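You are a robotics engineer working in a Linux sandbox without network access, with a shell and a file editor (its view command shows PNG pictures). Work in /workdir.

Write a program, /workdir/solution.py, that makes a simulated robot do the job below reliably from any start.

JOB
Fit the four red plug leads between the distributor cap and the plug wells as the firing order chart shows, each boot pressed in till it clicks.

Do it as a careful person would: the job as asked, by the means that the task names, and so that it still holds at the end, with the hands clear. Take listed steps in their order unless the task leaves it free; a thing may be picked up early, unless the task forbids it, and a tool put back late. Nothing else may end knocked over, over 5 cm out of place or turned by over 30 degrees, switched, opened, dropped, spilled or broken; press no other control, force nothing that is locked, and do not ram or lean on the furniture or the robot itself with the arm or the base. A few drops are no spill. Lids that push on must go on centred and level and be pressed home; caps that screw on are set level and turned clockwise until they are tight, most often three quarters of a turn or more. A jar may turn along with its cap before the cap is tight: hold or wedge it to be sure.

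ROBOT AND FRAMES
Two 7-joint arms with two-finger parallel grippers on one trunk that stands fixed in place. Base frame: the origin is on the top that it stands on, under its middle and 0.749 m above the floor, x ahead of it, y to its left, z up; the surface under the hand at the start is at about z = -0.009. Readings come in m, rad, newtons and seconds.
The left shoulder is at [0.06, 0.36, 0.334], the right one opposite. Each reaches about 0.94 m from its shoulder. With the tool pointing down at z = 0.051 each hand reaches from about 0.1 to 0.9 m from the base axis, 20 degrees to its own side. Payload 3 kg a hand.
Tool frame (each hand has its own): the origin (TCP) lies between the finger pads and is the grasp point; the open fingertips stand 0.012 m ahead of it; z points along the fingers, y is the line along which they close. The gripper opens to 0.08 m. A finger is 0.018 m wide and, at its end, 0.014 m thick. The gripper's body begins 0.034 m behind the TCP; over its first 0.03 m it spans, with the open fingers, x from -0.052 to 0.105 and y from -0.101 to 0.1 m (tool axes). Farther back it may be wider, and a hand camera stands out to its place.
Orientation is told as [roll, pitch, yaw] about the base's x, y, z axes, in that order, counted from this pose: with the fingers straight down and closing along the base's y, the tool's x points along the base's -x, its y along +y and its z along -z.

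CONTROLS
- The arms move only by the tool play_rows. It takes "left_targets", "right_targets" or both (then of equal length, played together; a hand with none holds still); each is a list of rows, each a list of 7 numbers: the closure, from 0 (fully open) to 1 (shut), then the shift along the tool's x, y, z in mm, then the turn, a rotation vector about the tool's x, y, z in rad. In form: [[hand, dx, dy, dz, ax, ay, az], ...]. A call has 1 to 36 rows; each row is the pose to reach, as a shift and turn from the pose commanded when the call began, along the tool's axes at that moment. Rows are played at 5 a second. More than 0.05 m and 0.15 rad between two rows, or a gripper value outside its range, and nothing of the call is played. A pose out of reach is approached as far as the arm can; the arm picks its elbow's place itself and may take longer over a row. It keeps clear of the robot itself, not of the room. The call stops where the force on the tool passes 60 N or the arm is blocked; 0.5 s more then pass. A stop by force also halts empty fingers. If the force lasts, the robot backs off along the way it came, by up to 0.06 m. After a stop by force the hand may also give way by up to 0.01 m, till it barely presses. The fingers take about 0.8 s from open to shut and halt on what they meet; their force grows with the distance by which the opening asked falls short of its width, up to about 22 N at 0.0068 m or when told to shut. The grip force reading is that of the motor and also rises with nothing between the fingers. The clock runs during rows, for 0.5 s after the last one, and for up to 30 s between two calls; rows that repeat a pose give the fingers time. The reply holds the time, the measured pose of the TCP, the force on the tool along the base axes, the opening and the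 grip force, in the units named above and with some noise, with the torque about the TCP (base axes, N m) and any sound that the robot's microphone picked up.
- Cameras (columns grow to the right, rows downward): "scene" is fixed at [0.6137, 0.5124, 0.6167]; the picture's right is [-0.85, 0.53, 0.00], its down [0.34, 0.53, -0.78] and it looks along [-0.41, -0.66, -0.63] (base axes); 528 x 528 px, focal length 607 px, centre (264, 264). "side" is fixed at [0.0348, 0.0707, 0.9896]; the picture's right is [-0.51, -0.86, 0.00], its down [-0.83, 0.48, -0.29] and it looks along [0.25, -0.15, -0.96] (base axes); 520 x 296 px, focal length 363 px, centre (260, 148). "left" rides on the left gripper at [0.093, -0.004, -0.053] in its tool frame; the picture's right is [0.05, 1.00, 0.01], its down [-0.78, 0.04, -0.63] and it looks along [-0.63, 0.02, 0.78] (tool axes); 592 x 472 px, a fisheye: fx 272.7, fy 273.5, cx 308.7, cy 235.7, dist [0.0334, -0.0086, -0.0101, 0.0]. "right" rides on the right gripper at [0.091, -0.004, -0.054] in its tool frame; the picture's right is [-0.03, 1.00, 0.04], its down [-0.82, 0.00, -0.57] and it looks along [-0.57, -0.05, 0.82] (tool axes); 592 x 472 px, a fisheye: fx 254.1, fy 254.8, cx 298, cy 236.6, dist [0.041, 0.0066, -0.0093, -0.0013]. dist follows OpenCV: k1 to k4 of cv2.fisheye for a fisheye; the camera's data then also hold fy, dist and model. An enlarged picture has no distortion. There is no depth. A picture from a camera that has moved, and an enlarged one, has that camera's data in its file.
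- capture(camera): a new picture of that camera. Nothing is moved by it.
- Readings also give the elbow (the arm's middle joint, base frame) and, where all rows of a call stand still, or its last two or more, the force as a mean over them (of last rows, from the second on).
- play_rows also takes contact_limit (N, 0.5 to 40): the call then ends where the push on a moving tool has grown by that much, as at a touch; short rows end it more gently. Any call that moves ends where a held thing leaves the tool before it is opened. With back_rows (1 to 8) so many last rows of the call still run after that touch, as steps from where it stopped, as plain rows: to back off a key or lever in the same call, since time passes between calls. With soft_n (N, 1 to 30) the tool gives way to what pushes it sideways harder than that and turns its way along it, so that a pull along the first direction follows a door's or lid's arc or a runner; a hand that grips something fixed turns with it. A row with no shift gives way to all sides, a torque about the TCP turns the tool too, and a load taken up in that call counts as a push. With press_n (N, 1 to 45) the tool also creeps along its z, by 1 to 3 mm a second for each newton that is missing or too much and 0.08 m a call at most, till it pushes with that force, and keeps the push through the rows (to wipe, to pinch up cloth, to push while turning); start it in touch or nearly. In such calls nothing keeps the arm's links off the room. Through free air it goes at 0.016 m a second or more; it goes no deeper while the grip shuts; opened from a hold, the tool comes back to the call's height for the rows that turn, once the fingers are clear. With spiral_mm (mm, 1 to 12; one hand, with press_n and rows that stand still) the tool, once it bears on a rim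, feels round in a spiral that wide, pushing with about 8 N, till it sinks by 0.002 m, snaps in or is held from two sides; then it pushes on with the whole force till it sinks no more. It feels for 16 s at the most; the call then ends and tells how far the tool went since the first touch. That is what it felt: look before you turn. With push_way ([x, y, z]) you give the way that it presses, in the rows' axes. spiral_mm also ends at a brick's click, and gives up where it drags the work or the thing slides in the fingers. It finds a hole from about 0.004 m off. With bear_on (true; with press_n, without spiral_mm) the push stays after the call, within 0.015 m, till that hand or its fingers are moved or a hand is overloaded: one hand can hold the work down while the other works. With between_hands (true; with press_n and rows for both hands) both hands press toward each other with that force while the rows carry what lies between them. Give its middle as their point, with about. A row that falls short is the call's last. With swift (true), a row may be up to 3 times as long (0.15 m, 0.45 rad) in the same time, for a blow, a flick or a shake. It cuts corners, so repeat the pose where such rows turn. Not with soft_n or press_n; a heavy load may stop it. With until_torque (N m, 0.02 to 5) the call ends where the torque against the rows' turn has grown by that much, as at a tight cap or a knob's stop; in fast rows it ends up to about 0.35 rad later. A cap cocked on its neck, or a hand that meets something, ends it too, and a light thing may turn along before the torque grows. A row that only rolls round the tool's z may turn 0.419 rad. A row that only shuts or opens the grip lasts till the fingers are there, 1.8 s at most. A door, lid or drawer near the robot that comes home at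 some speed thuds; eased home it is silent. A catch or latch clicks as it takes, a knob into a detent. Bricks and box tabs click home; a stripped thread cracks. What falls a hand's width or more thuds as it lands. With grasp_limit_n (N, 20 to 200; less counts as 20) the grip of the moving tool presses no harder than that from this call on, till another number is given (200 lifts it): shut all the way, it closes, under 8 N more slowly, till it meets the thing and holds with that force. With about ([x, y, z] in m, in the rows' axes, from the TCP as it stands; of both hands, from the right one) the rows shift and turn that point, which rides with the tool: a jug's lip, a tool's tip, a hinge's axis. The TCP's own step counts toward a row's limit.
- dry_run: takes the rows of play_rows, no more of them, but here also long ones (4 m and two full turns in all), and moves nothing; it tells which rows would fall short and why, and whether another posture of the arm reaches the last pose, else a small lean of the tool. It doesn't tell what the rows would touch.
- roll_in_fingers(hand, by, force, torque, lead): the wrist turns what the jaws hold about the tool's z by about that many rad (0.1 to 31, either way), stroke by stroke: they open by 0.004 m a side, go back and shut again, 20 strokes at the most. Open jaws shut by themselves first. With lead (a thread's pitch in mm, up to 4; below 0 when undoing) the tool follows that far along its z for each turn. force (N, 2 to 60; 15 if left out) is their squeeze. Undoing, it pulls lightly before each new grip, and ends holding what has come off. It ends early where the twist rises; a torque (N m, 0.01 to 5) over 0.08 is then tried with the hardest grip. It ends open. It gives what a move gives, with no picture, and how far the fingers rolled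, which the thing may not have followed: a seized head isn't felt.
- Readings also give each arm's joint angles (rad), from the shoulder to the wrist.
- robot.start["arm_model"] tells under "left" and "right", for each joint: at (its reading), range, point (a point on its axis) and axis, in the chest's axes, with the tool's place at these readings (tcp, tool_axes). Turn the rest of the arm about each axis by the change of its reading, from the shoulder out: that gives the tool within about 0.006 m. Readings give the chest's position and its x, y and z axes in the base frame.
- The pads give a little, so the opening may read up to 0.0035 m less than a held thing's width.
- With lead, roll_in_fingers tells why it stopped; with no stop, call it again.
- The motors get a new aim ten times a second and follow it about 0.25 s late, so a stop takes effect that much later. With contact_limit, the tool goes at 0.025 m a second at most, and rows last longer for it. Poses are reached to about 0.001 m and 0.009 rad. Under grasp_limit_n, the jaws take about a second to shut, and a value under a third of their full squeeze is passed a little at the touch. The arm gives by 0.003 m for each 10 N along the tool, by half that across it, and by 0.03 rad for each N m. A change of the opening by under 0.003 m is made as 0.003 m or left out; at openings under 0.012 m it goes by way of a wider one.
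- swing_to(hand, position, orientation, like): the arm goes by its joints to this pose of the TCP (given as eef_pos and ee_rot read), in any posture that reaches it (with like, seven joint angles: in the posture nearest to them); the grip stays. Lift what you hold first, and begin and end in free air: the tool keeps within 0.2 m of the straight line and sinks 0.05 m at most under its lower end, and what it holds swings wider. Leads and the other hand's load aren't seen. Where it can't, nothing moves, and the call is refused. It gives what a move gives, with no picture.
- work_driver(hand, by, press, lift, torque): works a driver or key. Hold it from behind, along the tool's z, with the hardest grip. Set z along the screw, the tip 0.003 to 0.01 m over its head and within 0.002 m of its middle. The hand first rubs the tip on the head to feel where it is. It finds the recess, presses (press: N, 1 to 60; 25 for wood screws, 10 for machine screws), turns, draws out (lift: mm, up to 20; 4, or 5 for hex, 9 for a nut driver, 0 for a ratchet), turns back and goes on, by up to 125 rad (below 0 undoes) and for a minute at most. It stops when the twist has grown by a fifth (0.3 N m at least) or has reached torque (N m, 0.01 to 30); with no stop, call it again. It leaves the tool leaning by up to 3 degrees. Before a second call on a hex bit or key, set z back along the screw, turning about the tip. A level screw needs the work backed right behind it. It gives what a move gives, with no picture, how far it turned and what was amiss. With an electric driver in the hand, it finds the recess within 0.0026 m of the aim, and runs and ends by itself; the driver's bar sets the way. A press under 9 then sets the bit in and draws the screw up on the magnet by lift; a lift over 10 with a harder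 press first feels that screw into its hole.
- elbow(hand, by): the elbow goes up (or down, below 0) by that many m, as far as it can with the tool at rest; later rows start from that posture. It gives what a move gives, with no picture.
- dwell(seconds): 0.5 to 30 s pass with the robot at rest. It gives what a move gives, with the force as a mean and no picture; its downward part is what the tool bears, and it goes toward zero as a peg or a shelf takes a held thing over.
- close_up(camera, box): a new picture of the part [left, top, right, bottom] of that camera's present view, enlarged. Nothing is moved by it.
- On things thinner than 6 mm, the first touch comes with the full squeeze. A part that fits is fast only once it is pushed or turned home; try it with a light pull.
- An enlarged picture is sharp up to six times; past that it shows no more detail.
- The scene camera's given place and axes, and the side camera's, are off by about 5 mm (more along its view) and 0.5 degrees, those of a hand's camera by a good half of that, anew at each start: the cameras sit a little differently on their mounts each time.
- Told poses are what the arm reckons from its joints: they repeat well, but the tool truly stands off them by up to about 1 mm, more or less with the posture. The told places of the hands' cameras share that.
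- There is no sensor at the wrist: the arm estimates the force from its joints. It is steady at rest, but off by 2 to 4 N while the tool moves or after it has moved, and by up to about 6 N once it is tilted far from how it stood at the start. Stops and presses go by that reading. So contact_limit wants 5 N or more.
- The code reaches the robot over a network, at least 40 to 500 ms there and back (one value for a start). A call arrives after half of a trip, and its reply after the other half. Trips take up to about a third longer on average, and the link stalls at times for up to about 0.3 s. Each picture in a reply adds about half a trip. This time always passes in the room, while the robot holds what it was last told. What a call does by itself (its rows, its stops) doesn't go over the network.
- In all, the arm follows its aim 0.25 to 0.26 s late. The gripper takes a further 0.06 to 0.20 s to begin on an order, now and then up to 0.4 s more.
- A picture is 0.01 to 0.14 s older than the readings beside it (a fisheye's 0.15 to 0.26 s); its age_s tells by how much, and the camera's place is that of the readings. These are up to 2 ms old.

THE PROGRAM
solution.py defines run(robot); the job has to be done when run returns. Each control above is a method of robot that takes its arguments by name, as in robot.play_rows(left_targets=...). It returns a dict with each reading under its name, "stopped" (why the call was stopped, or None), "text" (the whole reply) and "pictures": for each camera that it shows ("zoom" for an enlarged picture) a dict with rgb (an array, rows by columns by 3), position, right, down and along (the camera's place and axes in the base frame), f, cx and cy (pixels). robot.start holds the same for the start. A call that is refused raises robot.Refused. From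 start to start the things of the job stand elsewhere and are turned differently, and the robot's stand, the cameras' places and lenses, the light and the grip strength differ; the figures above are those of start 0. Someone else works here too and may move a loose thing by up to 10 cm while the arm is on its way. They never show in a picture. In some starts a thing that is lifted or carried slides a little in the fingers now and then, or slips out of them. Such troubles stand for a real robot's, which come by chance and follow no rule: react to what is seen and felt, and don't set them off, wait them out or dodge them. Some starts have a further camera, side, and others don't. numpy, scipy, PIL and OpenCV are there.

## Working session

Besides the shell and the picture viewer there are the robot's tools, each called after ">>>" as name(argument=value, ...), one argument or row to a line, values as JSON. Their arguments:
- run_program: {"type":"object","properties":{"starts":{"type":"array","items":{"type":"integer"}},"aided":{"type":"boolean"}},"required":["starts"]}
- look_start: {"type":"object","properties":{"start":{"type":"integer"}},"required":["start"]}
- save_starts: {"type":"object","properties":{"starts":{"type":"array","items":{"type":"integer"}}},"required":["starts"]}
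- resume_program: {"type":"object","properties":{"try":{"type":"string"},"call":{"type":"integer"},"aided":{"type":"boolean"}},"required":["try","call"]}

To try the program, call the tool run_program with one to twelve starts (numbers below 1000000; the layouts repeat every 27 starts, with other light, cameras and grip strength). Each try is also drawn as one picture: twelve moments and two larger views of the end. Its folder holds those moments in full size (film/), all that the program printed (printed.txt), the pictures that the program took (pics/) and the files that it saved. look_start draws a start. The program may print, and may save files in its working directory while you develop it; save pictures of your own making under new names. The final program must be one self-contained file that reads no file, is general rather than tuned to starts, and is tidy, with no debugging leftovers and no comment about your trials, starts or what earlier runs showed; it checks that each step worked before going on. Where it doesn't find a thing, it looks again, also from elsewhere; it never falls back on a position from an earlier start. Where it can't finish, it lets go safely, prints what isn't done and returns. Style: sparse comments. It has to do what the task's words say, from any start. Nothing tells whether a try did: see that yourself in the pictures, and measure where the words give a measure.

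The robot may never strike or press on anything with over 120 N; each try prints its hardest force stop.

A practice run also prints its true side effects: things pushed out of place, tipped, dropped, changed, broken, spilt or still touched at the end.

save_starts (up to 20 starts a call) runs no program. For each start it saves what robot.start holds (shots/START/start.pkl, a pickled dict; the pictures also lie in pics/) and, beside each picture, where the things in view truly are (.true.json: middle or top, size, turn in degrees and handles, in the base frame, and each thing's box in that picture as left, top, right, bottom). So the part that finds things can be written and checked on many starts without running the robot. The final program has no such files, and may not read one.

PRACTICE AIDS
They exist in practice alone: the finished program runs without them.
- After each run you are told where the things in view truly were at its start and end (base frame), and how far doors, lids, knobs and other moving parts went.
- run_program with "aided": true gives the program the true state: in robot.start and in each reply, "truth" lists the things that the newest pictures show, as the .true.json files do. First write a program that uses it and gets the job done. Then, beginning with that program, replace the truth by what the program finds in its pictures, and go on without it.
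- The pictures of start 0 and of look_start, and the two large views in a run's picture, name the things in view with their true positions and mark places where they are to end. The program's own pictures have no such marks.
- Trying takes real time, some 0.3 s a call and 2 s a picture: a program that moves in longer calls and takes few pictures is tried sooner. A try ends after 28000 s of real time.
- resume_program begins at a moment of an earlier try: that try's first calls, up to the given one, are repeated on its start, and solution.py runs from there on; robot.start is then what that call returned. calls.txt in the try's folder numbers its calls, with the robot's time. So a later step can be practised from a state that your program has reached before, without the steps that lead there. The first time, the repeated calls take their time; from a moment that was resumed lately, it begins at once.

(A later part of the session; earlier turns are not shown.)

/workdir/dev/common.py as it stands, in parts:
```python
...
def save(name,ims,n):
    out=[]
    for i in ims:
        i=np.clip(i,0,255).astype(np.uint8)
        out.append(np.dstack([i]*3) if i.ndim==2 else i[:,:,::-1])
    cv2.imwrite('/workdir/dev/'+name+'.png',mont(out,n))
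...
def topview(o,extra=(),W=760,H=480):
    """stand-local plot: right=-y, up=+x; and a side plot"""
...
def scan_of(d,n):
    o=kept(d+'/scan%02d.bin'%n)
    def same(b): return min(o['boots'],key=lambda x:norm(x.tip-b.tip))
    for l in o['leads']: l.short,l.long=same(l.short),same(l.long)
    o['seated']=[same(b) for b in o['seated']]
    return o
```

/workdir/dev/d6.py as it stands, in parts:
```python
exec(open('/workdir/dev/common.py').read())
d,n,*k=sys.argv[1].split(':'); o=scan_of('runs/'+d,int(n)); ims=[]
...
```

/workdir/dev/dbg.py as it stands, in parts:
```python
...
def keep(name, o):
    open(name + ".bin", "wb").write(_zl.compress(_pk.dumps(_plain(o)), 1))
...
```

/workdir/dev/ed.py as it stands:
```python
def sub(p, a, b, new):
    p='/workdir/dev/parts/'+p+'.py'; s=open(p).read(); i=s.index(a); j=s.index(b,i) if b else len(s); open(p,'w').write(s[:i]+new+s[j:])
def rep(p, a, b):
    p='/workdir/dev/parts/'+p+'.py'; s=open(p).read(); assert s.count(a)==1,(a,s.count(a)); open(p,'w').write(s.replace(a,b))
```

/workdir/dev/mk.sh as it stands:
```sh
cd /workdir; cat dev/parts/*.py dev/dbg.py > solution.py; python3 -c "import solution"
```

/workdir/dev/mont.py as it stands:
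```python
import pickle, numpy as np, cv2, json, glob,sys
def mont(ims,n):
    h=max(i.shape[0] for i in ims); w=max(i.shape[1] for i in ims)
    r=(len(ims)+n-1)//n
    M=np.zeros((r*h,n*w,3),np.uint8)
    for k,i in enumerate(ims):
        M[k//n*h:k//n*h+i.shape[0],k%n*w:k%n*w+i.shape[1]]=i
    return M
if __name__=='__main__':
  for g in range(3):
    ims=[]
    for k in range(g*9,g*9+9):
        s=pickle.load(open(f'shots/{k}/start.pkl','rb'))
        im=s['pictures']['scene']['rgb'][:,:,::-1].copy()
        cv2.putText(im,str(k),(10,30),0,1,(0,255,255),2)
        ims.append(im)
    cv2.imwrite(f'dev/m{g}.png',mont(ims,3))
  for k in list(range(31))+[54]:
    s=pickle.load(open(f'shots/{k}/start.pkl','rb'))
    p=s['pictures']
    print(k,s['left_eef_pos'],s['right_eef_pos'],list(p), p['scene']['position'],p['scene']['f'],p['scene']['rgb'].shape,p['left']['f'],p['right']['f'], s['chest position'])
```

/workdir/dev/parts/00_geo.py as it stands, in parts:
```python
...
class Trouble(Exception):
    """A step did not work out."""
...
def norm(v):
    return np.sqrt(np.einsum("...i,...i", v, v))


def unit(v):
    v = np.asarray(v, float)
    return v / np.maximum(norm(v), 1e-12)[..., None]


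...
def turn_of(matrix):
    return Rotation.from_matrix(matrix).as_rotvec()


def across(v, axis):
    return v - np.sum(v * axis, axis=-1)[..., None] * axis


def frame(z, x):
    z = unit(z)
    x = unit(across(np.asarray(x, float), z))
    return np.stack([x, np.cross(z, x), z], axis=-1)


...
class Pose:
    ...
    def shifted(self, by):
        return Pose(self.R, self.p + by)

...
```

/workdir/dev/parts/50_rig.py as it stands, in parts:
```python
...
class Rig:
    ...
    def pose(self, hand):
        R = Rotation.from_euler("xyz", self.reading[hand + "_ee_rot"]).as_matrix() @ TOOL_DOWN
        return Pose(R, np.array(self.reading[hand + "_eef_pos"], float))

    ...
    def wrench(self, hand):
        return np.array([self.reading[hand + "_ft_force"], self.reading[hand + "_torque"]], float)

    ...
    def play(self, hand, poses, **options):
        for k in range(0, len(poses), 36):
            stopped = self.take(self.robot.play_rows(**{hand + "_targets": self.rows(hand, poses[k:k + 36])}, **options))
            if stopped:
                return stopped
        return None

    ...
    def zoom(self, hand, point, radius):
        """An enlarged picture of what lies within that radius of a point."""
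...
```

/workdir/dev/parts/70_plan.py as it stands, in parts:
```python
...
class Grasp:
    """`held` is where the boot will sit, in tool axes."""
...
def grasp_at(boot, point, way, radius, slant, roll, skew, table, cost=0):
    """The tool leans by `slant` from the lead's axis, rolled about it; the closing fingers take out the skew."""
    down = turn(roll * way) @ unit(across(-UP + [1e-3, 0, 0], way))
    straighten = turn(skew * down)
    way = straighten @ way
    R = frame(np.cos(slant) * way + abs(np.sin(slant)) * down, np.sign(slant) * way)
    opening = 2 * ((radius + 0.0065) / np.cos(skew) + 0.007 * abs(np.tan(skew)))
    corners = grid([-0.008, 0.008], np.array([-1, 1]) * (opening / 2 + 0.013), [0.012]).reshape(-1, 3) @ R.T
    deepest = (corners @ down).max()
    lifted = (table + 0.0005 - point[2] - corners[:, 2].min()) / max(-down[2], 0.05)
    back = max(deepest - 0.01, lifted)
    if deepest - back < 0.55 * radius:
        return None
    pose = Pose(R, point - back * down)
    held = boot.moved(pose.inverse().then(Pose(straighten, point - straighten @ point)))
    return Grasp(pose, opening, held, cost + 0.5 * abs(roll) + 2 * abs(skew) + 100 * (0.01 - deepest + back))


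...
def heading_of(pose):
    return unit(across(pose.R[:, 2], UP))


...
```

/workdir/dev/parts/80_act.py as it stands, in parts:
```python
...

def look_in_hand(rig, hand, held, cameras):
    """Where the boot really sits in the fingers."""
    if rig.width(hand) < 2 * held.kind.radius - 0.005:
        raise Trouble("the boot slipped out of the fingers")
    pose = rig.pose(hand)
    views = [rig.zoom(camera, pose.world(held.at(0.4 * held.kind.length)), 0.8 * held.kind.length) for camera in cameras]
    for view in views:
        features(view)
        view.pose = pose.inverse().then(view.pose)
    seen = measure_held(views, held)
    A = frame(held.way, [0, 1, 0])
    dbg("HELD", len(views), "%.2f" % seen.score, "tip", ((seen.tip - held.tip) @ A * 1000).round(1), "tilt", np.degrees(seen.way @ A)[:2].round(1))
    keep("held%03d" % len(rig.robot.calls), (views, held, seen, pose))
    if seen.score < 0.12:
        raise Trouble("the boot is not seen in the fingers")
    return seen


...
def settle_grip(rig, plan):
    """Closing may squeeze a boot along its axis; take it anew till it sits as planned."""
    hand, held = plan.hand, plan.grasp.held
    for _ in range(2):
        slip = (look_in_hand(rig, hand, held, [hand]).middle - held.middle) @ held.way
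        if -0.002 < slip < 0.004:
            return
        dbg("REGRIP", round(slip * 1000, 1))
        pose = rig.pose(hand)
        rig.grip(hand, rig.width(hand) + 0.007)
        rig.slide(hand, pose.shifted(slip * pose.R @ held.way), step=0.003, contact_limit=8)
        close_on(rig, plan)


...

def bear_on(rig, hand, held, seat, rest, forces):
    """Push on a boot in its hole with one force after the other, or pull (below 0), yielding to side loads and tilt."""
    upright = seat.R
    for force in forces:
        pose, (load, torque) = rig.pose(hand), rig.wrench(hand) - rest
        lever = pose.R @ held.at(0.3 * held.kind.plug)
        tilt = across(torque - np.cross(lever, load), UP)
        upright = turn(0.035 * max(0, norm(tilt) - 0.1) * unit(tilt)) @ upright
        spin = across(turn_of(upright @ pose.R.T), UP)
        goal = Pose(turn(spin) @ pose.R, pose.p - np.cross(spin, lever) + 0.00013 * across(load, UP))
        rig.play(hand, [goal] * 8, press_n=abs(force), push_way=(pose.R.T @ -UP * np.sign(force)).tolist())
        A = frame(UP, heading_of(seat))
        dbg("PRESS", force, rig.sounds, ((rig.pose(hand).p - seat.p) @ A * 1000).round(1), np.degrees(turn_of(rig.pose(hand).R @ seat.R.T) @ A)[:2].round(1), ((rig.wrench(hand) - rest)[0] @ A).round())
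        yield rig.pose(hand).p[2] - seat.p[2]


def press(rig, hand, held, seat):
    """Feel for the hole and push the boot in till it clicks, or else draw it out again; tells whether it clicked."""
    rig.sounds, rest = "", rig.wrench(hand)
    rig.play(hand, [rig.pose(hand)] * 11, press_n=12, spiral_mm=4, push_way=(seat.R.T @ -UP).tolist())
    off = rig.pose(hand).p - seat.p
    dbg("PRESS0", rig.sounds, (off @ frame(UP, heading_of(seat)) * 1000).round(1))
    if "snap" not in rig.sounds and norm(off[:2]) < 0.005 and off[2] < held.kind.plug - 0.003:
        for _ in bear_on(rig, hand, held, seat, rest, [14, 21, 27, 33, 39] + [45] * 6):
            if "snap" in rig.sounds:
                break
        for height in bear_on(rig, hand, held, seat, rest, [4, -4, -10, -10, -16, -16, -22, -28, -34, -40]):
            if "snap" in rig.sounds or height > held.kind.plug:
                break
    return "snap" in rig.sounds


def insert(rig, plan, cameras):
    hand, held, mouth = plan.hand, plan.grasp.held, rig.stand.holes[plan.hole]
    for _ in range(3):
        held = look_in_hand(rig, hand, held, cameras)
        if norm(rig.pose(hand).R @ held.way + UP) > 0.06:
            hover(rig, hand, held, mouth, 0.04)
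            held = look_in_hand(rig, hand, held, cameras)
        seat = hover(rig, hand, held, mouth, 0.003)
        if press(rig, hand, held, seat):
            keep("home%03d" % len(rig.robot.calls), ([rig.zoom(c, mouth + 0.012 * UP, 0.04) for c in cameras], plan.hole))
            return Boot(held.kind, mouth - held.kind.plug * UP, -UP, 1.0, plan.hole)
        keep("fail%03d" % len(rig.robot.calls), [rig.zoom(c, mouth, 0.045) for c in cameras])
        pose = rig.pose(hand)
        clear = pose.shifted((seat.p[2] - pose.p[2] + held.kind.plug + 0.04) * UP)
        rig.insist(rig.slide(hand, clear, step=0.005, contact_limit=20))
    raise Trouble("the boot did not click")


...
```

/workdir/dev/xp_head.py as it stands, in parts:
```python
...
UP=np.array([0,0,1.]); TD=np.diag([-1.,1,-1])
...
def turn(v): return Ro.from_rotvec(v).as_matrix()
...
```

View /workdir/dev/v.png

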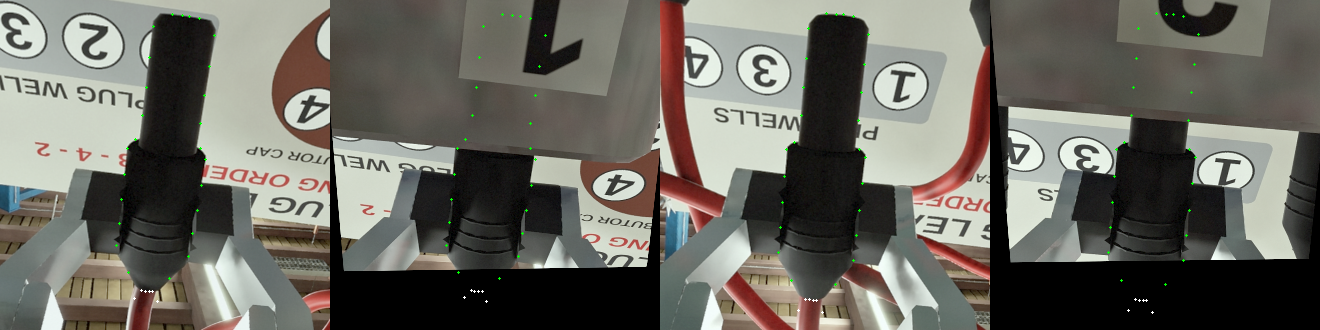

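```bash
cd /workdir && cat > /tmp/e.py <<'E'
exec(open('dev/ed.py').read())
sub('80_act','def bear_on','def insert','''def bear_on(rig, hand, held, seat, rest, forces):
    """Push on a boot in its hole with one force after the other, or pull (below 0), yielding to side loads and tilt."""
    upright = seat.R
    for force in forces:
        pose, (load, torque) = rig.pose(hand), rig.wrench(hand) - rest
        lever = pose.R @ held.at(0.3 * held.kind.plug)
        tilt = across(torque - np.cross(lever, load), UP)
        upright = turn(0.035 * max(0, norm(tilt) - 0.1) * unit(tilt)) @ upright
        tight = abs(force) > 45
        twists = tight * 0.06 * np.array([0, 1, 1, -1, -1, 1, 1, 0, 0])
        spins = across(turn_of(upright @ pose.R.T), UP) + twists[:, None] * UP
        shift = 0.00013 * across(load, UP) - tight * 0.00017 * (force - rig.wrench(hand)[0, 2]) * UP
        options = {} if tight else dict(press_n=abs(force), push_way=(pose.R.T @ -UP * np.sign(force)).tolist())
        rig.play(hand, [Pose(turn(spin) @ pose.R, pose.p + shift - np.cross(spin, lever)) for spin in spins], **options)
        A = frame(UP, heading_of(seat))
        dbg("PRESS", force, rig.sounds, ((rig.pose(hand).p - seat.p) @ A * 1000).round(1), np.degrees(turn_of(rig.pose(hand).R @ seat.R.T) @ A)[:2].round(1), ((rig.wrench(hand) - rest)[0] @ A).round())
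        yield force, rig.pose(hand).p[2] - seat.p[2]


def press(rig, hand, held, seat):
    """Feel for the hole and push the boot in till it clicks, or else draw it out again; tells whether it clicked."""
    rig.sounds, rest, plug = "", rig.wrench(hand), held.kind.plug
    rig.play(hand, [rig.pose(hand)] * 11, press_n=12, spiral_mm=4, push_way=(seat.R.T @ -UP).tolist())
    off = rig.pose(hand).p - seat.p
    dbg("PRESS0", rig.sounds, (off @ frame(UP, heading_of(seat)) * 1000).round(1))
    if "snap" not in rig.sounds and norm(off[:2]) < 0.005 and off[2] < plug + 0.002:
        for force, height in bear_on(rig, hand, held, seat, rest, [14, 21, 27, 33, 39, 45, 45] + [50] * 10):
            if "snap" in rig.sounds or height < -0.006 or (force > 25 and height > plug - 0.003):
                break
        for _, height in bear_on(rig, hand, held, seat, rest, [4, -6, -12, -18, -25, -32, -39, -45] + [-48] * 10):
            if "snap" in rig.sounds or height > plug:
                break
    return "snap" in rig.sounds


''')
rep('70_plan','''    return Grasp(pose, opening, held, cost''','''    slip = radius * abs(np.sin(skew)) + 0.008 * (1 - np.cos(skew))
    return Grasp(pose.shifted(slip * straighten.T @ way), opening, held,
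                 cost''')
E
python3 /tmp/e.py; grep -B8 -A14 "PRESS0.*28.2" runs/017_*/dbg.txt | sed -E 's/ +/ /g; s/q \[[^]]*\]//' | cut -c16-250 | grep -v close_up;  grep -B3 -A1 -E "out of reach" runs/017_start24/dbg.txt | sed -E 's/ +/ /g' | cut -c1-400 | head -8; grep -B2 -E "the hel" runs/017_start24/dbg.txt | sed -E 's/ +/ /g' | cut -c1-300 | head -4
```

```text
5/dbg.txt-HELD 2 0.50 tip [-3.1 -2.4 1.2] tilt [-2.8 -4. ]
5/dbg.txt-#443 play_rows left 709.3 [0.3855, -0.0853, 0.1545] F [-2.5, -2.0, 3.0] w 0.0212  
5/dbg.txt-HELD 2 0.29 tip [-0.4 -7.1 -0.5] tilt [-0.5 -6.3]
5/dbg.txt-#446 play_rows left 713.2 [0.3853, -0.0844, 0.1164] F [-2.4, -1.7, 0.6] w 0.0212  
5/dbg.txt-#447 play_rows left 724.9 [0.3796, -0.0874, 0.1068] F [-0.5, 0.2, 3.6] w 0.0202  the left tool went since the first touch: [-0.0058, -0.0028, -0.0074] stopped in row 11 (left hand): it sank and bears again, or is held from tw
5/dbg.txt:PRESS0 [-6. -3.4 28.2]
5/dbg.txt-#450 play_rows left 727.8 [0.3795, -0.088, 0.1538] F [-1.6, -0.4, 0.8] w 0.0202  
5/dbg.txt-HELD 2 0.28 tip [ 2.8 1.8 -0.4] tilt [2.6 1.1]
5/dbg.txt-#453 play_rows left 730.8 [0.3849, -0.0848, 0.1535] F [-1.9, -0.1, 1.3] w 0.0202  
5/dbg.txt-HELD 2 0.25 tip [-1.1 -6. -0.6] tilt [-0.5 -4.7]
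5/dbg.txt-#456 play_rows left 734.6 [0.3872, -0.0853, 0.1154] F [-2.4, 1.1, 1.5] w 0.0202  
5/dbg.txt-#457 play_rows left 751.8 [0.3842, -0.0844, 0.1128] F [-1.4, -2.2, 8.1] w 0.0202  the left tool went since the first touch: [-0.0028, 0.0009, -0.0004]
5/dbg.txt-PRESS0 [-2.7 0.2 35.2]
#361 close_up right [197, 141, 397, 341]
PRE 0.76 [1.1 1.8 2.3] [ 0.0245 0.0152 -0.0429]
#362 play_rows right 609.5 [0.0393, 0.1999, 0.0479] F [0.9, 0.8, 3.0] w 0.048 q [ 0.41 1.06 1.03 2.18 -1.65 0.55 1.77] 
#363 play_rows right 611.0 [0.035, 0.2042, 0.034] F [0.8, -1.7, 2.6] w 0.048 q [ 0.44 1.08 1. 2.15 -1.68 0.54 1.79] right hand out of reach, approached as far as the arm can: row 5 (row 5: the arm would meet the robot's body; short by 0.004 m and 0.0 rad)
#364 play_rows right 612.2 [0.035, 0.2042, 0.0339] F [0.9, -1.7, 2.5] w 0.057 q [ 0.44 1.08 1. 2.15 -1.68 0.54 1.79] 
--
#368 swing_to right 620.5 [0.0923, 0.139, 0.1913] F [-0.1, 1.3, -1.9] w 0.06 q [-0.09 0.8 1.5 2.42 -0.92 0.72 1.36] dq 0.05
#369 swing_to right 621.8 [0.1418, 0.1093, 0.2868] F [0.9, -0.9, 0.0] w 0.06 q [-0.34 0.85 1.79 2.33 -0.62 1.11 1.07] dq 0.04
HELD 1 0.57 tip [1.2 1.4 2.3] tilt [1.1 0.6]
#326 play_rows right 557.9 [0.1129, 0.1887, 0.0997] F [0.0, -1.8, 0.4] w 0.0206 q [ 0.13 1.15 1.28 2.22 -1.44 0.86 1.03] 
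#327 swing_to right 559.1 [0.1507, 0.1728, 0.129] F [0.3, -0.8, 1.4] w 0.0 q [-0.02 1.16 1.38 2.3 -1.57 0.94 1.16] dq 0.06 stopped (right hand): the held thing left the tool; the commanded pose is now the measured one
--
```

```bash
cd /workdir && cat > /tmp/e.py <<'E'
exec(open('dev/ed.py').read())
rep('70_plan','''    back = max(deepest - 0.01, lifted)''','''    back = max(deepest - 0.012, lifted)''')
rep('70_plan','''100 * (0.01 - deepest + back))''','''100 * max(0, 0.01 - deepest + back))''')
rep('80_act','''    if seen.score < 0.12:
        raise Trouble("the boot is not seen in the fingers")
    return seen''','''    if seen.score < 0.12 and strict:
        raise Trouble("the boot is not seen in the fingers")
    return seen if seen.score >= 0.12 else held''')
rep('80_act','def look_in_hand(rig, hand, held, cameras):','def look_in_hand(rig, hand, held, cameras, strict=True):')
rep('80_act','look_in_hand(rig, hand, held, [hand]).middle','look_in_hand(rig, hand, held, [hand], strict=False).middle')
rep('80_act','''            keep("home%03d" % len(rig.robot.calls), ([rig.zoom(c, mouth + 0.012 * UP, 0.04) for c in cameras], plan.hole))
''','')
E
python3 /tmp/e.py; sh dev/mk.sh; rm -rf runs/00[3-9]_* runs/01[01]_*
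```

```text
(no output)
```

>>> run_program(
  starts=[20,23,26,0,1,10,17,3],
  aided=true,
)

```text
start 20: the program ran to its end; ended at 1557 s after 744 calls; force stops 0; side effects: none; picture: runs/020_start20/film.png
truly, at the start (base frame, m): plug lead middle [0.176, 0.002, -0.002]; short lead boot middle [0.195, 0.221, 0.001], turned -5.0 degrees; long lead boot middle [0.154, -0.232, 0.003], turned -5.0 degrees; plug lead middle [0.254, 0.117, -0.002]; short lead boot middle [0.262, 0.337, 0.001], turned -2.0 degrees; long lead boot middle [0.245, -0.118, 0.003], turned -2.0 degrees; plug lead middle [0.265, -0.062, -0.002]; short lead boot middle [0.276, 0.158, 0.001], turned -3.0 degrees; long lead boot middle [0.254, -0.297, 0.003], turned -3.0 degrees; plug lead middle [0.336, -0.072, -0.002]; short lead boot middle [0.351, 0.148, 0.001], turned -4.0 degrees; long lead boot middle [0.32, -0.306, 0.003], turned -4.0 degrees; firing order chart middle [0.606, -0.092, 0.122], turned -97.0 degrees; shimmed tappet middle [0.448, -0.405, 0.006], turned -115.0 degrees; shimmed tappet middle [0.381, -0.368, 0.006], turned -66.0 degrees
truly, at the end (base frame, m): plug lead middle [0.443, 0.007, 0.187]; short lead boot middle [0.454, 0.138, 0.093], turned -38.0 degrees; long lead boot middle [0.416, -0.113, 0.066], turned 130.0 degrees; plug lead middle [0.422, -0.033, 0.182]; short lead boot middle [0.451, 0.091, 0.093], turned 42.0 degrees; long lead boot middle [0.412, -0.167, 0.066], turned -165.0 degrees; plug lead middle [0.409, 0.013, 0.2]; short lead boot middle [0.404, 0.094, 0.093], turned 26.0 degrees; long lead boot middle [0.419, -0.058, 0.066], turned 100.0 degrees; plug lead middle [0.42, 0.061, 0.2]; short lead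 boot middle [0.407, 0.141, 0.093], turned 131.0 degrees; long lead boot middle [0.422, -0.004, 0.066], turned 165.0 degrees; camshaft middle [0.362, -0.492, 0.03], turned 177.0 degrees
Looking again: the fingers did not close on the lead.
Looking again: the hand did not get down to the lead.
Looking again: something pulled at the right hand.
All four leads are fitted.

start 23: the program ran to its end; ended at 1182 s after 596 calls; force stops 0; side effects: none; picture: runs/020_start23/film.png
truly, at the start (base frame, m): plug lead middle [0.172, -0.107, -0.003]; short lead boot middle [0.163, 0.112, 0.0], turned 2.0 degrees; long lead boot middle [0.181, -0.339, 0.002], turned 2.0 degrees; plug lead middle [0.236, 0.096, 0.0]; short lead boot middle [0.27, 0.312, 0.0], turned -5.0 degrees; long lead boot middle [0.16, -0.122, 0.007], turned -37.0 degrees; plug lead middle [0.186, -0.047, 0.0]; short lead boot middle [0.066, 0.131, 0.0], turned 38.0 degrees; long lead boot middle [0.232, -0.267, 0.002], turned -2.0 degrees; plug lead middle [0.277, 0.072, 0.0]; short lead boot middle [0.2, 0.277, 0.0], turned 23.0 degrees; long lead boot middle [0.323, -0.155, 0.002], turned -170.0 degrees; firing order chart middle [0.628, -0.066, 0.127], turned -86.0 degrees; shimmed tappet middle [0.473, -0.379, 0.006], turned -96.0 degrees; shimmed tappet middle [0.414, -0.378, 0.006], turned -70.0 degrees; shimmed tappet middle [0.35, -0.354, 0.006], turned -129.0 degrees
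truly, at the end (base frame, m): plug lead middle [0.383, 0.006, 0.194]; short lead boot middle [0.368, 0.082, 0.087], turned 55.0 degrees; long lead boot middle [0.402, -0.06, 0.062], turned 52.0 degrees; plug lead middle [0.413, -0.042, 0.182]; short lead boot middle [0.413, 0.085, 0.088], turned 55.0 degrees; long lead boot middle [0.411, -0.164, 0.062], turned 130.0 degrees; plug lead middle [0.388, 0.053, 0.195]; short lead boot middle [0.364, 0.127, 0.087], turned 63.0 degrees; long lead boot middle [0.398, -0.008, 0.063], turned 153.0 degrees; plug lead middle [0.416, 0.007, 0.184]; short lead boot middle [0.409, 0.13, 0.087], turned 2.0 degrees; long lead boot middle [0.407, -0.112, 0.062], turned -105.0 degrees; camshaft middle [0.41, -0.499, 0.033], turned -175.0 degrees
Looking again: the cameras could not be brought over the bench.
All four leads are fitted.

start 26: the program ran to its end; ended at 2183 s after 1069 calls; force stops 0; side effects: none; picture: runs/020_start26/film.png
truly, at the start (base frame, m): plug lead middle [0.253, -0.274, -0.005]; short lead boot middle [0.124, -0.099, -0.002], turned 36.0 degrees; long lead boot middle [0.389, -0.46, 0.0], turned 36.0 degrees; plug lead middle [0.19, -0.098, -0.005]; short lead boot middle [0.07, 0.083, -0.002], turned 33.0 degrees; long lead boot middle [0.317, -0.291, 0.0], turned 33.0 degrees; plug lead middle [0.269, -0.176, -0.005]; short lead boot middle [0.152, 0.008, -0.002], turned 33.0 degrees; long lead boot middle [0.393, -0.37, 0.0], turned 33.0 degrees; plug lead middle [0.321, -0.146, -0.005]; short lead boot middle [0.189, 0.026, -0.002], turned 37.0 degrees; long lead boot middle [0.46, -0.33, 0.0], turned 37.0 degrees; firing order chart middle [0.508, 0.076,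 0.12], turned -65.0 degrees; shimmed tappet middle [0.477, -0.5, 0.003], turned -6.0 degrees; shimmed tappet middle [0.431, -0.558, 0.003], turned -49.0 degrees; shimmed tappet middle [0.544, -0.392, 0.003], turned -50.0 degrees
truly, at the end (base frame, m): plug lead middle [0.409, -0.111, 0.157]; short lead boot middle [0.356, -0.004, 0.08], turned 92.0 degrees; long lead boot middle [0.461, -0.213, 0.058], turned 103.0 degrees; plug lead middle [0.389, -0.107, 0.152]; short lead boot middle [0.32, -0.026, 0.081], turned 50.0 degrees; long lead boot middle [0.41, -0.239, 0.026], turned -107.0 degrees; plug lead middle [0.365, -0.068, 0.175]; short lead boot middle [0.298, 0.01, 0.081], turned -56.0 degrees; long lead boot middle [0.383, -0.088, 0.057], turned 136.0 degrees; plug lead middle [0.408, -0.065, 0.172]; short lead boot middle [0.333, 0.032, 0.08], turned 78.0 degrees; long lead boot middle [0.435, -0.171, 0.056], turned -136.0 degrees; shimmed tappet middle [0.431, -0.558, 0.003], turned -49.0 degrees
Looking again: the boot did not click.
Looking again: the boot cannot be brought upright over its hole.
Looking again: no way to take the next boot.
Looking again: no way to take the next boot.
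Looking again: no way to take the next boot.
Looking again: no way to take the next boot.
Looking again: no way to take the next boot.
Looking again: the boot cannot be brought upright over its hole.
Looking again: the lead was lost while lifting it.
Looking again: the boot cannot be brought upright over its hole.
Looking again: the fingers did not close on the lead.
Looking again: the lead was lost while lifting it.
Looking again: the lead was lost while lifting it.
Not done: no boot in well 2.

start 0: the program ran to its end; ended at 2459 s after 1062 calls; force stops 0; side effects: none; picture: runs/020_start0/film.png
truly, at the start (base frame, m): plug lead middle [0.203, -0.009, -0.004]; short lead boot middle [0.225, 0.207, -0.001], turned -6.0 degrees; long lead boot middle [0.178, -0.238, 0.001], turned -6.0 degrees; plug lead middle [0.219, -0.115, -0.004]; short lead boot middle [0.254, 0.1, -0.001], turned -9.0 degrees; long lead boot middle [0.182, -0.342, 0.001], turned -9.0 degrees; plug lead middle [0.276, -0.168, -0.002]; short lead boot middle [0.295, 0.047, -0.001], turned 5.0 degrees; long lead boot middle [0.285, -0.395, 0.001], turned 11.0 degrees; plug lead middle [0.309, -0.009, -0.001]; short lead boot middle [0.4, 0.185, -0.001], turned -33.0 degrees; long lead boot middle [0.26, -0.232, 0.01], turned 0.0 degrees; firing order chart middle [0.591, -0.137, 0.121], turned -103.0 degrees; shimmed tappet middle [0.42, -0.525, 0.004], turned -53.0 degrees; shimmed tappet middle [0.306, -0.536, 0.004], turned -110.0 degrees; shimmed tappet middle [0.244, -0.484, 0.004], turned -127.0 degrees
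truly, at the end (base frame, m): plug lead middle [0.204, -0.01, -0.004]; short lead boot middle [0.224, 0.206, -0.001], turned -6.0 degrees; long lead boot middle [0.178, -0.239, 0.001], turned -8.0 degrees; plug lead middle [0.213, -0.114, -0.004]; short lead boot middle [0.232, 0.101, -0.001], turned 1.0 degrees; long lead boot middle [0.177, -0.341, 0.001], turned -7.0 degrees; plug lead middle [0.379, 0.023, 0.089]; short lead boot middle [0.438, -0.056, 0.081], turned -131.0 degrees; long lead boot middle [0.282, 0.043, 0.01], turned 91.0 degrees; plug lead middle [0.42, -0.129, 0.178]; short lead boot middle [0.445, -0.015, 0.08], turned -5.0 degrees; long lead boot middle [0.388, -0.232, 0.056], turned 131.0 degrees; camshaft middle [0.295, -0.616, 0.034], turned 171.0 degrees; shimmed tappet middle [0.306, -0.536, 0.004], turned -110.0 degrees; shimmed tappet middle [0.42, -0.525, 0.004], turned -53.0 degrees
Looking again: the boot cannot be brought upright over its hole.
Looking again: the boot slipped out of the fingers.
Looking again: something pulled at the right hand.
Looking again: something pulled at the right hand.
Looking again: the fingers did not close on the lead.
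Looking again: a move was stopped (right hand): the held thing left the tool.
Looking again: the fingers did not close on the lead.
Looking again: the fingers did not close on the lead.
Looking again: the fingers did not close on the lead.
Looking again: something pulled at the left hand.
Looking again: something pulled at the right hand.
Looking again: something pulled at the right hand.
Not done: no boot in tower 1, well 1, tower 2, well 2, well 4.

start 1: the program ran to its end; ended at 1525 s after 806 calls; force stops 0; side effects: none; picture: runs/020_start1/film.png
truly, at the start (base frame, m): plug lead middle [0.169, 0.145, 0.001]; short lead boot middle [0.19, 0.361, 0.004], turned -6.0 degrees; long lead boot middle [0.143, -0.084, 0.006], turned -6.0 degrees; plug lead middle [0.271, 0.138, 0.004]; short lead boot middle [0.334, 0.346, 0.004], turned -18.0 degrees; long lead boot middle [0.206, -0.083, 0.006], turned -26.0 degrees; plug lead middle [0.252, 0.029, 0.001]; short lead boot middle [0.227, 0.244, 0.004], turned 3.0 degrees; long lead boot middle [0.274, -0.198, 0.006], turned -1.0 degrees; plug lead middle [0.329, -0.003, 0.001]; short lead boot middle [0.337, 0.214, 0.004], turned -2.0 degrees; long lead boot middle [0.318, -0.233, 0.006], turned -2.0 degrees; firing order chart middle [0.625, 0.2, 0.134], turned -75.0 degrees; shimmed tappet middle [0.432, -0.29, 0.009], turned -40.0 degrees; shimmed tappet middle [0.496, -0.342, 0.009], turned -124.0 degrees; shimmed tappet middle [0.377, -0.315, 0.009], turned -133.0 degrees
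truly, at the end (base frame, m): plug lead middle [0.412, 0.078, 0.192]; short lead boot middle [0.403, 0.147, 0.085], turned 52.0 degrees; long lead boot middle [0.427, 0.014, 0.062], turned 117.0 degrees; plug lead middle [0.434, 0.079, 0.181]; short lead boot middle [0.444, 0.19, 0.085], turned 49.0 degrees; long lead boot middle [0.428, -0.034, 0.062], turned 37.0 degrees; plug lead middle [0.429, 0.028, 0.181]; short lead boot middle [0.444, 0.148, 0.085], turned 53.0 degrees; long lead boot middle [0.429, -0.083, 0.062], turned 126.0 degrees; plug lead middle [0.418, 0.122, 0.191]; short lead boot middle [0.402, 0.188, 0.085], turned 49.0 degrees; long lead boot middle [0.425, 0.062, 0.062], turned -106.0 degrees; camshaft middle [0.408, -0.429, 0.036], turned -178.0 degrees
Looking again: the boot cannot be brought upright over its hole.
Looking again: the fingers did not close on the lead.
Looking again: the fingers did not close on the lead.
All four leads are fitted.

start 10: the program ran to its end; ended at 1268 s after 686 calls; force stops 1, the hardest at 60 N; side effects: none; picture: runs/020_start10/film.png
truly, at the start (base frame, m): plug lead middle [0.178, 0.276, -0.001]; short lead boot middle [0.18, 0.493, 0.002], turned -1.0 degrees; long lead boot middle [0.175, 0.045, 0.004], turned -1.0 degrees; plug lead middle [0.247, 0.254, -0.001]; short lead boot middle [0.27, 0.47, 0.002], turned -6.0 degrees; long lead boot middle [0.221, 0.025, 0.004], turned -6.0 degrees; plug lead middle [0.286, 0.083, 0.002]; short lead boot middle [0.286, 0.298, 0.003], turned 173.0 degrees; long lead boot middle [0.356, -0.13, 0.004], turned 30.0 degrees; plug lead middle [0.338, 0.265, -0.001]; short lead boot middle [0.369, 0.481, 0.002], turned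 -6.0 degrees; long lead boot middle [0.303, 0.038, 0.004], turned -7.0 degrees; firing order chart middle [0.626, 0.11, 0.137], turned -96.0 degrees; shimmed tappet middle [0.433, -0.124, 0.007], turned -42.0 degrees
truly, at the end (base frame, m): plug lead middle [0.178, 0.276, -0.001]; short lead boot middle [0.18, 0.493, 0.002], turned -1.0 degrees; long lead boot middle [0.175, 0.045, 0.004], turned -1.0 degrees; plug lead middle [0.423, 0.293, 0.191]; short lead boot middle [0.416, 0.361, 0.084], turned -52.0 degrees; long lead boot middle [0.423, 0.23, 0.061], turned -155.0 degrees; plug lead middle [0.427, 0.195, 0.18]; short lead boot middle [0.454, 0.313, 0.084], turned -44.0 degrees; long lead boot middle [0.407, 0.084, 0.06], turned -1.0 degrees; plug lead middle [0.442, 0.24, 0.183]; short lead boot middle [0.458, 0.355, 0.084], turned -41.0 degrees; long lead boot middle [0.413, 0.133, 0.061], turned -134.0 degrees; cam bearing cap middle [0.279, -0.675, 0.004], turned -92.0 degrees; cylinder head leaflet middle [0.592, -0.508, 0.127], turned -96.0 degrees
Looking again: the boot cannot be brought upright over its hole.
Looking again: no way to take the next boot.
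Looking again: no way to take the next boot.
Looking again: no way to take the next boot.
Looking again: no way to take the next boot.
Looking again: no way to take the next boot.
Looking again: no way to take the next boot.
Not done: no boot in tower 2, well 2.

start 17: the simulator could not run this start; take another

start 3: the simulator could not run this start; take another
```

```bash
cd /workdir; python3 dev/sum.py 020_start20 020_start23 020_start26 020_start0 020_start1 020_start10 | sed -E 's/ g[0-9.]+ / /; s/^([0-9]+\)) l*s* /\1 /'; ls runs | tail -8
```

```text
== 020_start20
0) -- -- -- -- | h5 s (-23,20,0) l c3.5 sl50 ro1 sk15 az-57 #55 P27!
1) 5- --* --* --* | h2 l (-17,-8,4) l c3.0 sl50 ro11 sk-15 az-28 #106 RG P27!
2) 52 -- -- -- | h- s (-7,14,1) l c10.5 sl90 ro0 sk-1 az-85 #169 T:the fingers did not close on the lead
3) 52 -- -- -- | h- s (-7,14,1) l c12.0 sl93 ro-2 sk17 az-79 #199
4) 52 --* --* -- | h6 s (-17,32,1) r c4.8 sl64 ro1 sk15 az28 #241 H1(.31,-4mm,-3°) RG P27!
5) 52 6-* --* --* | h- l (-14,-11,2) l c7.4 sl95 ro19 sk4 az33 #304 T:the hand did not get down to the lead
6) 52 --* --* 6- | h- l (-7,12,1) r c9.4 sl82 ro0 sk-80 az-151 #333 T:something pulled at the right hand
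7) 52 6- --* --* | h3 l (-13,-14,2) r c4.0 sl50 ro0 sk0 az57 #385 P33!
8) 52 63 --* --* | h- s (-5,10,2) r c11.4 sl104 ro1 sk61 az-94 #441
9) 52 63 -- --* | h4 s (-13,18,2) r c2.7 sl50 ro8 sk0 az22 #485 P27!
10) 52 63 4- -- | h0 l (-24,15,3) r c3.5 sl50 ro0 sk0 az12 #541 P21!
11) 52 63 40 -- | h7 s (-15,14,0) l c4.7 sl50 ro0 sk-15 az6 #599 RG ref ref ref P21!
12) 52 63 40 7- | h1 l (-9,-19,4) l c4.0 sl50 ro10 sk-15 az-12 #669 RG P33!
13) 52 63 40 71
cpu 294 rssMB 540
== 020_start23
0) --* --* -- --* | h5 s (-17,29,0) l c4.0 sl50 ro0 sk0 az-70 #55 P27!
1) 5- --* -- --* | h2 l (-6,-13,4) l c3.1 sl50 ro-25 sk0 az57 #106 P33! T:the cameras could not be brought over th
3) 52 --* -- --* | h6 s (-10,32,0) r c3.6 sl64 ro0 sk0 az28 #175 P21!
4) 52 6- --* --* | h3 l (-15,-10,4) r c4.0 sl50 ro27 sk0 az57 #231 P33!
5) 52 63 -- --* | h4 s (-31,16,0) r c9.1 sl64 ro-6 sk-28 az36 #289 RG H2(.44,-1mm,-5°) P27!
6) 52 63 4- -- | h0 l (-10,-14,3) r c3.7 sl50 ro-31 sk0 az6 #350 P33!
7) 52 63 40 -- | h7 s (-22,13,0) r c5.1 sl64 ro-1 sk-28 az28 #416 H1(.23,-5mm,1°) RG P33!
8) 52 63 40 7- | h- l (-15,-17,3) l c4.7 sl70 ro15 sk0 az-126 #479
9) 52 63 40 7- | h1 l (-22,-18,2) l c5.3 sl50 ro6 sk-15 az-17 #521 P45!
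10) 52 63 40 71
cpu 250 rssMB 545
== 020_start26
0) -- -- -- -- | h5 s (-10,19,0) r c5.7 sl57 ro1 sk28 az45 #55 RG H1(.18,1mm,-7°) P P P T:the boot did not click
1) -- -- -- -- | h5 s (-10,20,0) r c6.0 sl57 ro0 sk28 az45 #129 H2(.23,-1mm,-11°) H2(.25,3mm,-4°) T:the boot cannot be brought upright over 
2) -- -- -- -- | h- s (-10,20,0) l c7.1 sl70 ro0 sk0 az118 #183
3) -- -- -- -- | h5 s (-10,26,0) r c3.2 sl57 ro0 sk0 az45 #223 H2(.22,1mm,-5°) H2(.28,1mm,7°) P!
4) 5- -- -- -- | h2 l (-7,-14,3) r c3.2 sl50 ro0 sk0 az22 #270 P21!
5) 52 -- -- -- | h6 s (-22,12,0) r c5.0 sl50 ro0 sk15 az36 #323 P14!
6) 52 6- -- --* | h3 l (-10,-17,4) r c1.7 sl50 ro19 sk0 az17 #374 P27!
7) 52 63 -- -- | h4 s (-11,19,0) l c6.9 sl57 ro3 sk28 az57 #429 H1(.21,-8mm,-2°) RG H1(.26,-6mm,-2°) RG H1(.38,-4mm,0°) P45!
8) 52 63 4- --* T:no way to take the next boot
9) 52 63 4- --* T:no way to take the next boot
10) 52 63 4- --* T:no way to take the next boot
11) 52 63 4- --* T:no way to take the next boot
12) 52 63 4- --* T:no way to take the next boot
13) 52 63 4- --* | h0 l (-31,16,4) r c12.2 sl57 ro-6 sk28 az-6 #593 H1(.61,-11mm,-4°) RG H2(.44,0mm,-6°) H2(.28,0mm,-5°) P P39!
14) 52 63 40 -- | h- s (-17,30,0) l c9.8 sl50 ro0 sk5 az91 #681
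15) 52 63 40 -- | h7 s (-7,36,0) r c4.3 sl57 ro-1 sk-28 az-6 #722 RG H1(.22,4mm,0°) RG H2(.38,-8mm,-2°) P27!
16) 52 63 40 7- | h1 l (-12,-20,3) r c5.7 sl50 ro21 sk0 az12 #790 ref ref T:the boot cannot be brought upright over 
17) 52* 63 40* 7- | h- l (0,-14,7) r c11.4 sl57 ro0 sk0 az-130 #865 T:the lead was lost while lifting it
18) 52* 63 40 7- | h1 l (-7,-14,4) r c7.0 sl50 ro10 sk0 az12 #904 T:the boot cannot be brought upright over 
19) 52* 63 40* 7- | h- l (0,-15,8) r c11.5 sl86 ro-2 sk14 az-118 #967 T:the fingers did not close on the lead
20) 52 63*(0.351) 40 7- | h- l (0,0,7) l c13.8 sl45 ro0 sk-3 az-42 #1003 T:the lead was lost while lifting it
21) 52 63*(0.354) 40* 7- | h- l (0,0,7) l c14.3 sl46 ro-15 sk9 az7 #1034 T:the lead was lost while lifting it
22) 52 63*(0.355) 40* 7-
cpu 940 rssMB 561
== 020_start0
0) -- --* -- -- | h5 s (-5,31,0) l c2.2 sl50 ro0 sk0 az-17 #55 P21!
1) 5-* -- --* -- | h- l (-13,-10,1) l c6.3 sl90 ro-1 sk50 az-147 #103
2) 5- --*(0.365) --* --*(0.354) | h2 l (-25,-5,1) l c4.1 sl50 ro-3 sk-28 az-22 #143 H1(.01,0mm,0°) H2(.36,-12mm,-2°) T:the boot cannot be brought upright over 
3) 5- --* --* --* | h2 l (-25,-5,2) l c4.4 sl50 ro1 sk-15 az-17 #193 H1(.30,-4mm,0°) RG P21!
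4) 52 -- -- -- | h- l (-13,-8,2) l c7.4 sl52 ro19 sk0 az-158 #253
5) 52 --* --* -- | h- l (-18,-10,2) l c6.5 sl96 ro0 sk-10 az78 #297
6) 52 -- -- -- | h6 s (2,-19,6) l c4.4 sl64 ro-8 sk0 az0 #339 P21!
7) 52 6- -- -- | h3 l (-12,12,2) l c6.6 sl50 ro-16 sk-28 az-12 #404 H1(.23,-3mm,2°) RG H1(.21,-4mm,-1°) RG H2(.20,8mm,0°) P T:the boot slipped out of the fingers
8) 52 6- -- -- | h- l (-6,19,2) r c10.7 sl32 ro0 sk-18 az-168 #484 T:something pulled at the right hand
9) 52 -- -- 6- | h- l (-3,18,4) r c8.3 sl48 ro-13 sk20 az108 #525 T:something pulled at the right hand
10) 52 6- -- -- | h3 l (-7,16,3) l c6.5 sl57 ro-19 sk-28 az-12 #567 T:the fingers did not close on the lead
11) 52 6- -- -- | h- l (-8,14,2) r c6.5 sl110 ro7 sk25 az-57 #612
12) 52 6- -- -- | h- l (-8,14,2) r c6.0 sl110 ro10 sk25 az-60 #655
13) 52 6- -- -- | h- l (-8,14,2) r c6.4 sl110 ro10 sk25 az-57 #698
14) 52 6- -- -- | h- l (-8,14,2) r c5.9 sl110 ro11 sk25 az-68 #740 T:a move was stopped (right hand): the hel
15) 52 6- -- -- | h- l (-7,15,2) r c8.0 sl110 ro-13 sk50 az-68 #785
16) 52 6- -- -- | h3 l (-8,14,2) l c7.4 sl50 ro-27 sk-28 az-12 #828 T:the fingers did not close on the lead
17) 52 6- -- -- | h- l (-7,12,1) r c10.6 sl110 ro10 sk-50 az-57 #871 T:the fingers did not close on the lead
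18) 52 6- -- -- | h- l (-7,14,1) r c8.8 sl106 ro14 sk27 az-57 #906 T:the fingers did not close on the lead
19) 52 6- -- -- | h- l (-7,12,1) l c8.2 sl59 ro-19 sk-43 az123 #942 T:something pulled at the left hand
20) 52 -- -- 6- | h- l (-1,17,10) r c6.2 sl89 ro0 sk-5 az112 #986 T:something pulled at the right hand
21) 52 -- -- 6- | h- l (-3,16,16) r c6.4 sl104 ro0 sk-22 az-65 #1022 T:something pulled at the right hand
22) 52 6- -- --
cpu 467 rssMB 585
== 020_start1
0) -- --* -- -- | h5 s (-8,28,0) r c3.2 sl50 ro0 sk-15 az22 #55 P27!
1) 5- --* --* --* | h2 l (-30,16,2) r c5.2 sl50 ro26 sk-28 az28 #109 H1(.06,-4mm,3°) H2(.49,-10mm,3°) T:the boot cannot be brought upright over 
2) 5- --* --* --* | h2 l (-29,16,3) l c6.0 sl50 ro27 sk28 az70 #164 T:the fingers did not close on the lead
3) 5- --* --* --* | h- l (-29,17,3) r c7.9 sl93 ro-31 sk-2 az38 #202
4) 5- --* -- --* | h2 l (-22,-5,2) l c3.5 sl57 ro14 sk0 az70 #251 P33!
5) 52 -- -- -- | h- s (-8,15,0) l c10.7 sl93 ro0 sk-1 az-91 #302 T:the fingers did not close on the lead
6) 52 -- -- -- | h- s (-8,15,0) r c9.5 sl104 ro-5 sk-43 az-90 #333
7) 52 -- -- -- | h6 s (-19,18,0) r c3.6 sl64 ro0 sk0 az28 #375 P27!
8) 52 6- --* -- | h3 l (-11,-18,3) l c3.4 sl50 ro-10 sk15 az57 #433 RG P39!
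9) 52 63 -- -- | h4 s (-13,23,0) r c3.8 sl50 ro-1 sk-28 az22 #495 H1(.20,-6mm,1°) RG P27!
10) 52 63 4- -- | h0 l (-22,14,3) r c3.5 sl50 ro17 sk-28 az6 #556 H1(.53,-11mm,-9°) RG H2(.25,-5mm,11°) H2(.68,0mm,-12°) P39!
11) 52 63 40 -- | h- s (-22,30,0) r c9.6 sl64 ro0 sk-9 az74 #625
12) 52 63 40 -- | h7 s (-7,32,0) r c3.9 sl64 ro0 sk0 az28 #672 P27!
13) 52 63 40 7- | h1 l (-20,-15,3) r c4.1 sl50 ro-32 sk0 az6 #735 ref P45!
14) 52 63 40 71
cpu 297 rssMB 542
== 020_start10
0) -- -- -- -- | h5 s (-8,23,0) l c3.5 sl57 ro0 sk15 az-57 #60 P21!
1) 5- -- -- -- | h2 l (-7,-15,4) l c3.3 sl50 ro0 sk0 az70 #108 P45!
2) 52 -- -- -- | h6 s (-14,4,0) r c4.6 sl50 ro-1 sk-15 az22 #177 RG P21!
3) 52 6- -- -- | h3 l (-16,8,2) r c6.4 sl50 ro11 sk-28 az70 #248 H1(.11,-3mm,-4°) H2(.23,-9mm,0°) P T:the boot cannot be brought upright over 
4) 52 6- --* -- | h3 l (-18,8,4) r c4.7 sl50 ro20 sk0 az70 #349 P STOP#388
5) 52 63 -- -- | h- s (-17,22,0) l c5.6 sl128 ro0 sk25 az-97 #415
6) 52 63 -- -- | h4 s (-9,29,0) l c3.0 sl50 ro0 sk0 az-70 #455 P27!
7) 52 63 4- -- | h0 l (-12,-10,4) r c4.0 sl50 ro-9 sk15 az12 #506 H1(.55,-4mm,0°) RG P39!
8) 52 63 40 -- T:no way to take the next boot
9) 52 63 40 -- T:no way to take the next boot
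10) 52 63 40 -- T:no way to take the next boot
11) 52 63 40 -- T:no way to take the next boot
12) 52 63 40 -- T:no way to take the next boot
13) 52 63 40 -- T:no way to take the next boot
14) 52 63 40 --
cpu 321 rssMB 553
020_start0
020_start1
020_start10
020_start17
020_start20
020_start23
020_start26
020_start3
```

```bash
cd /workdir && cat > dev/d2.py <<'E'
exec(open('/workdir/dev/common.py').read())
ims=[]
for a in sys.argv[1:]:
    d,ns=a.split(':')
    for n in ns.split(','):
        o=scan_of('runs/'+d,int(n)); im=topview(o); im=np.vstack([im[60:440],im[520:]])[:,40:720]
        im=cv2.resize(im,None,fx=.62,fy=.62,interpolation=cv2.INTER_AREA); cv2.putText(im,d[9:]+':'+n,(3,14),0,.5,(255,0,0),1); im[-1]=0; im[:,-1]=0; ims.append(im)
save('v',ims,min(4,len(ims)))
E
python3 dev/d2.py 020_start0:0,1,2,4,5,6,7,9; cat runs/020_start17/printed.txt | tail -3; ls runs/020_start17 runs/020_start3 | head -20 | tr '\n' ' '
```

```text
Looking again: the lead was lost while lifting it.
runs/020_start17: dbg.txt held064.bin held074.bin pics pre060.bin printed.txt scan00.bin scan01.bin scan02.bin solution.py  runs/020_start3: dbg.txt held065.bin held069.bin held079.bin held121.bin held131.bin pics 
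```

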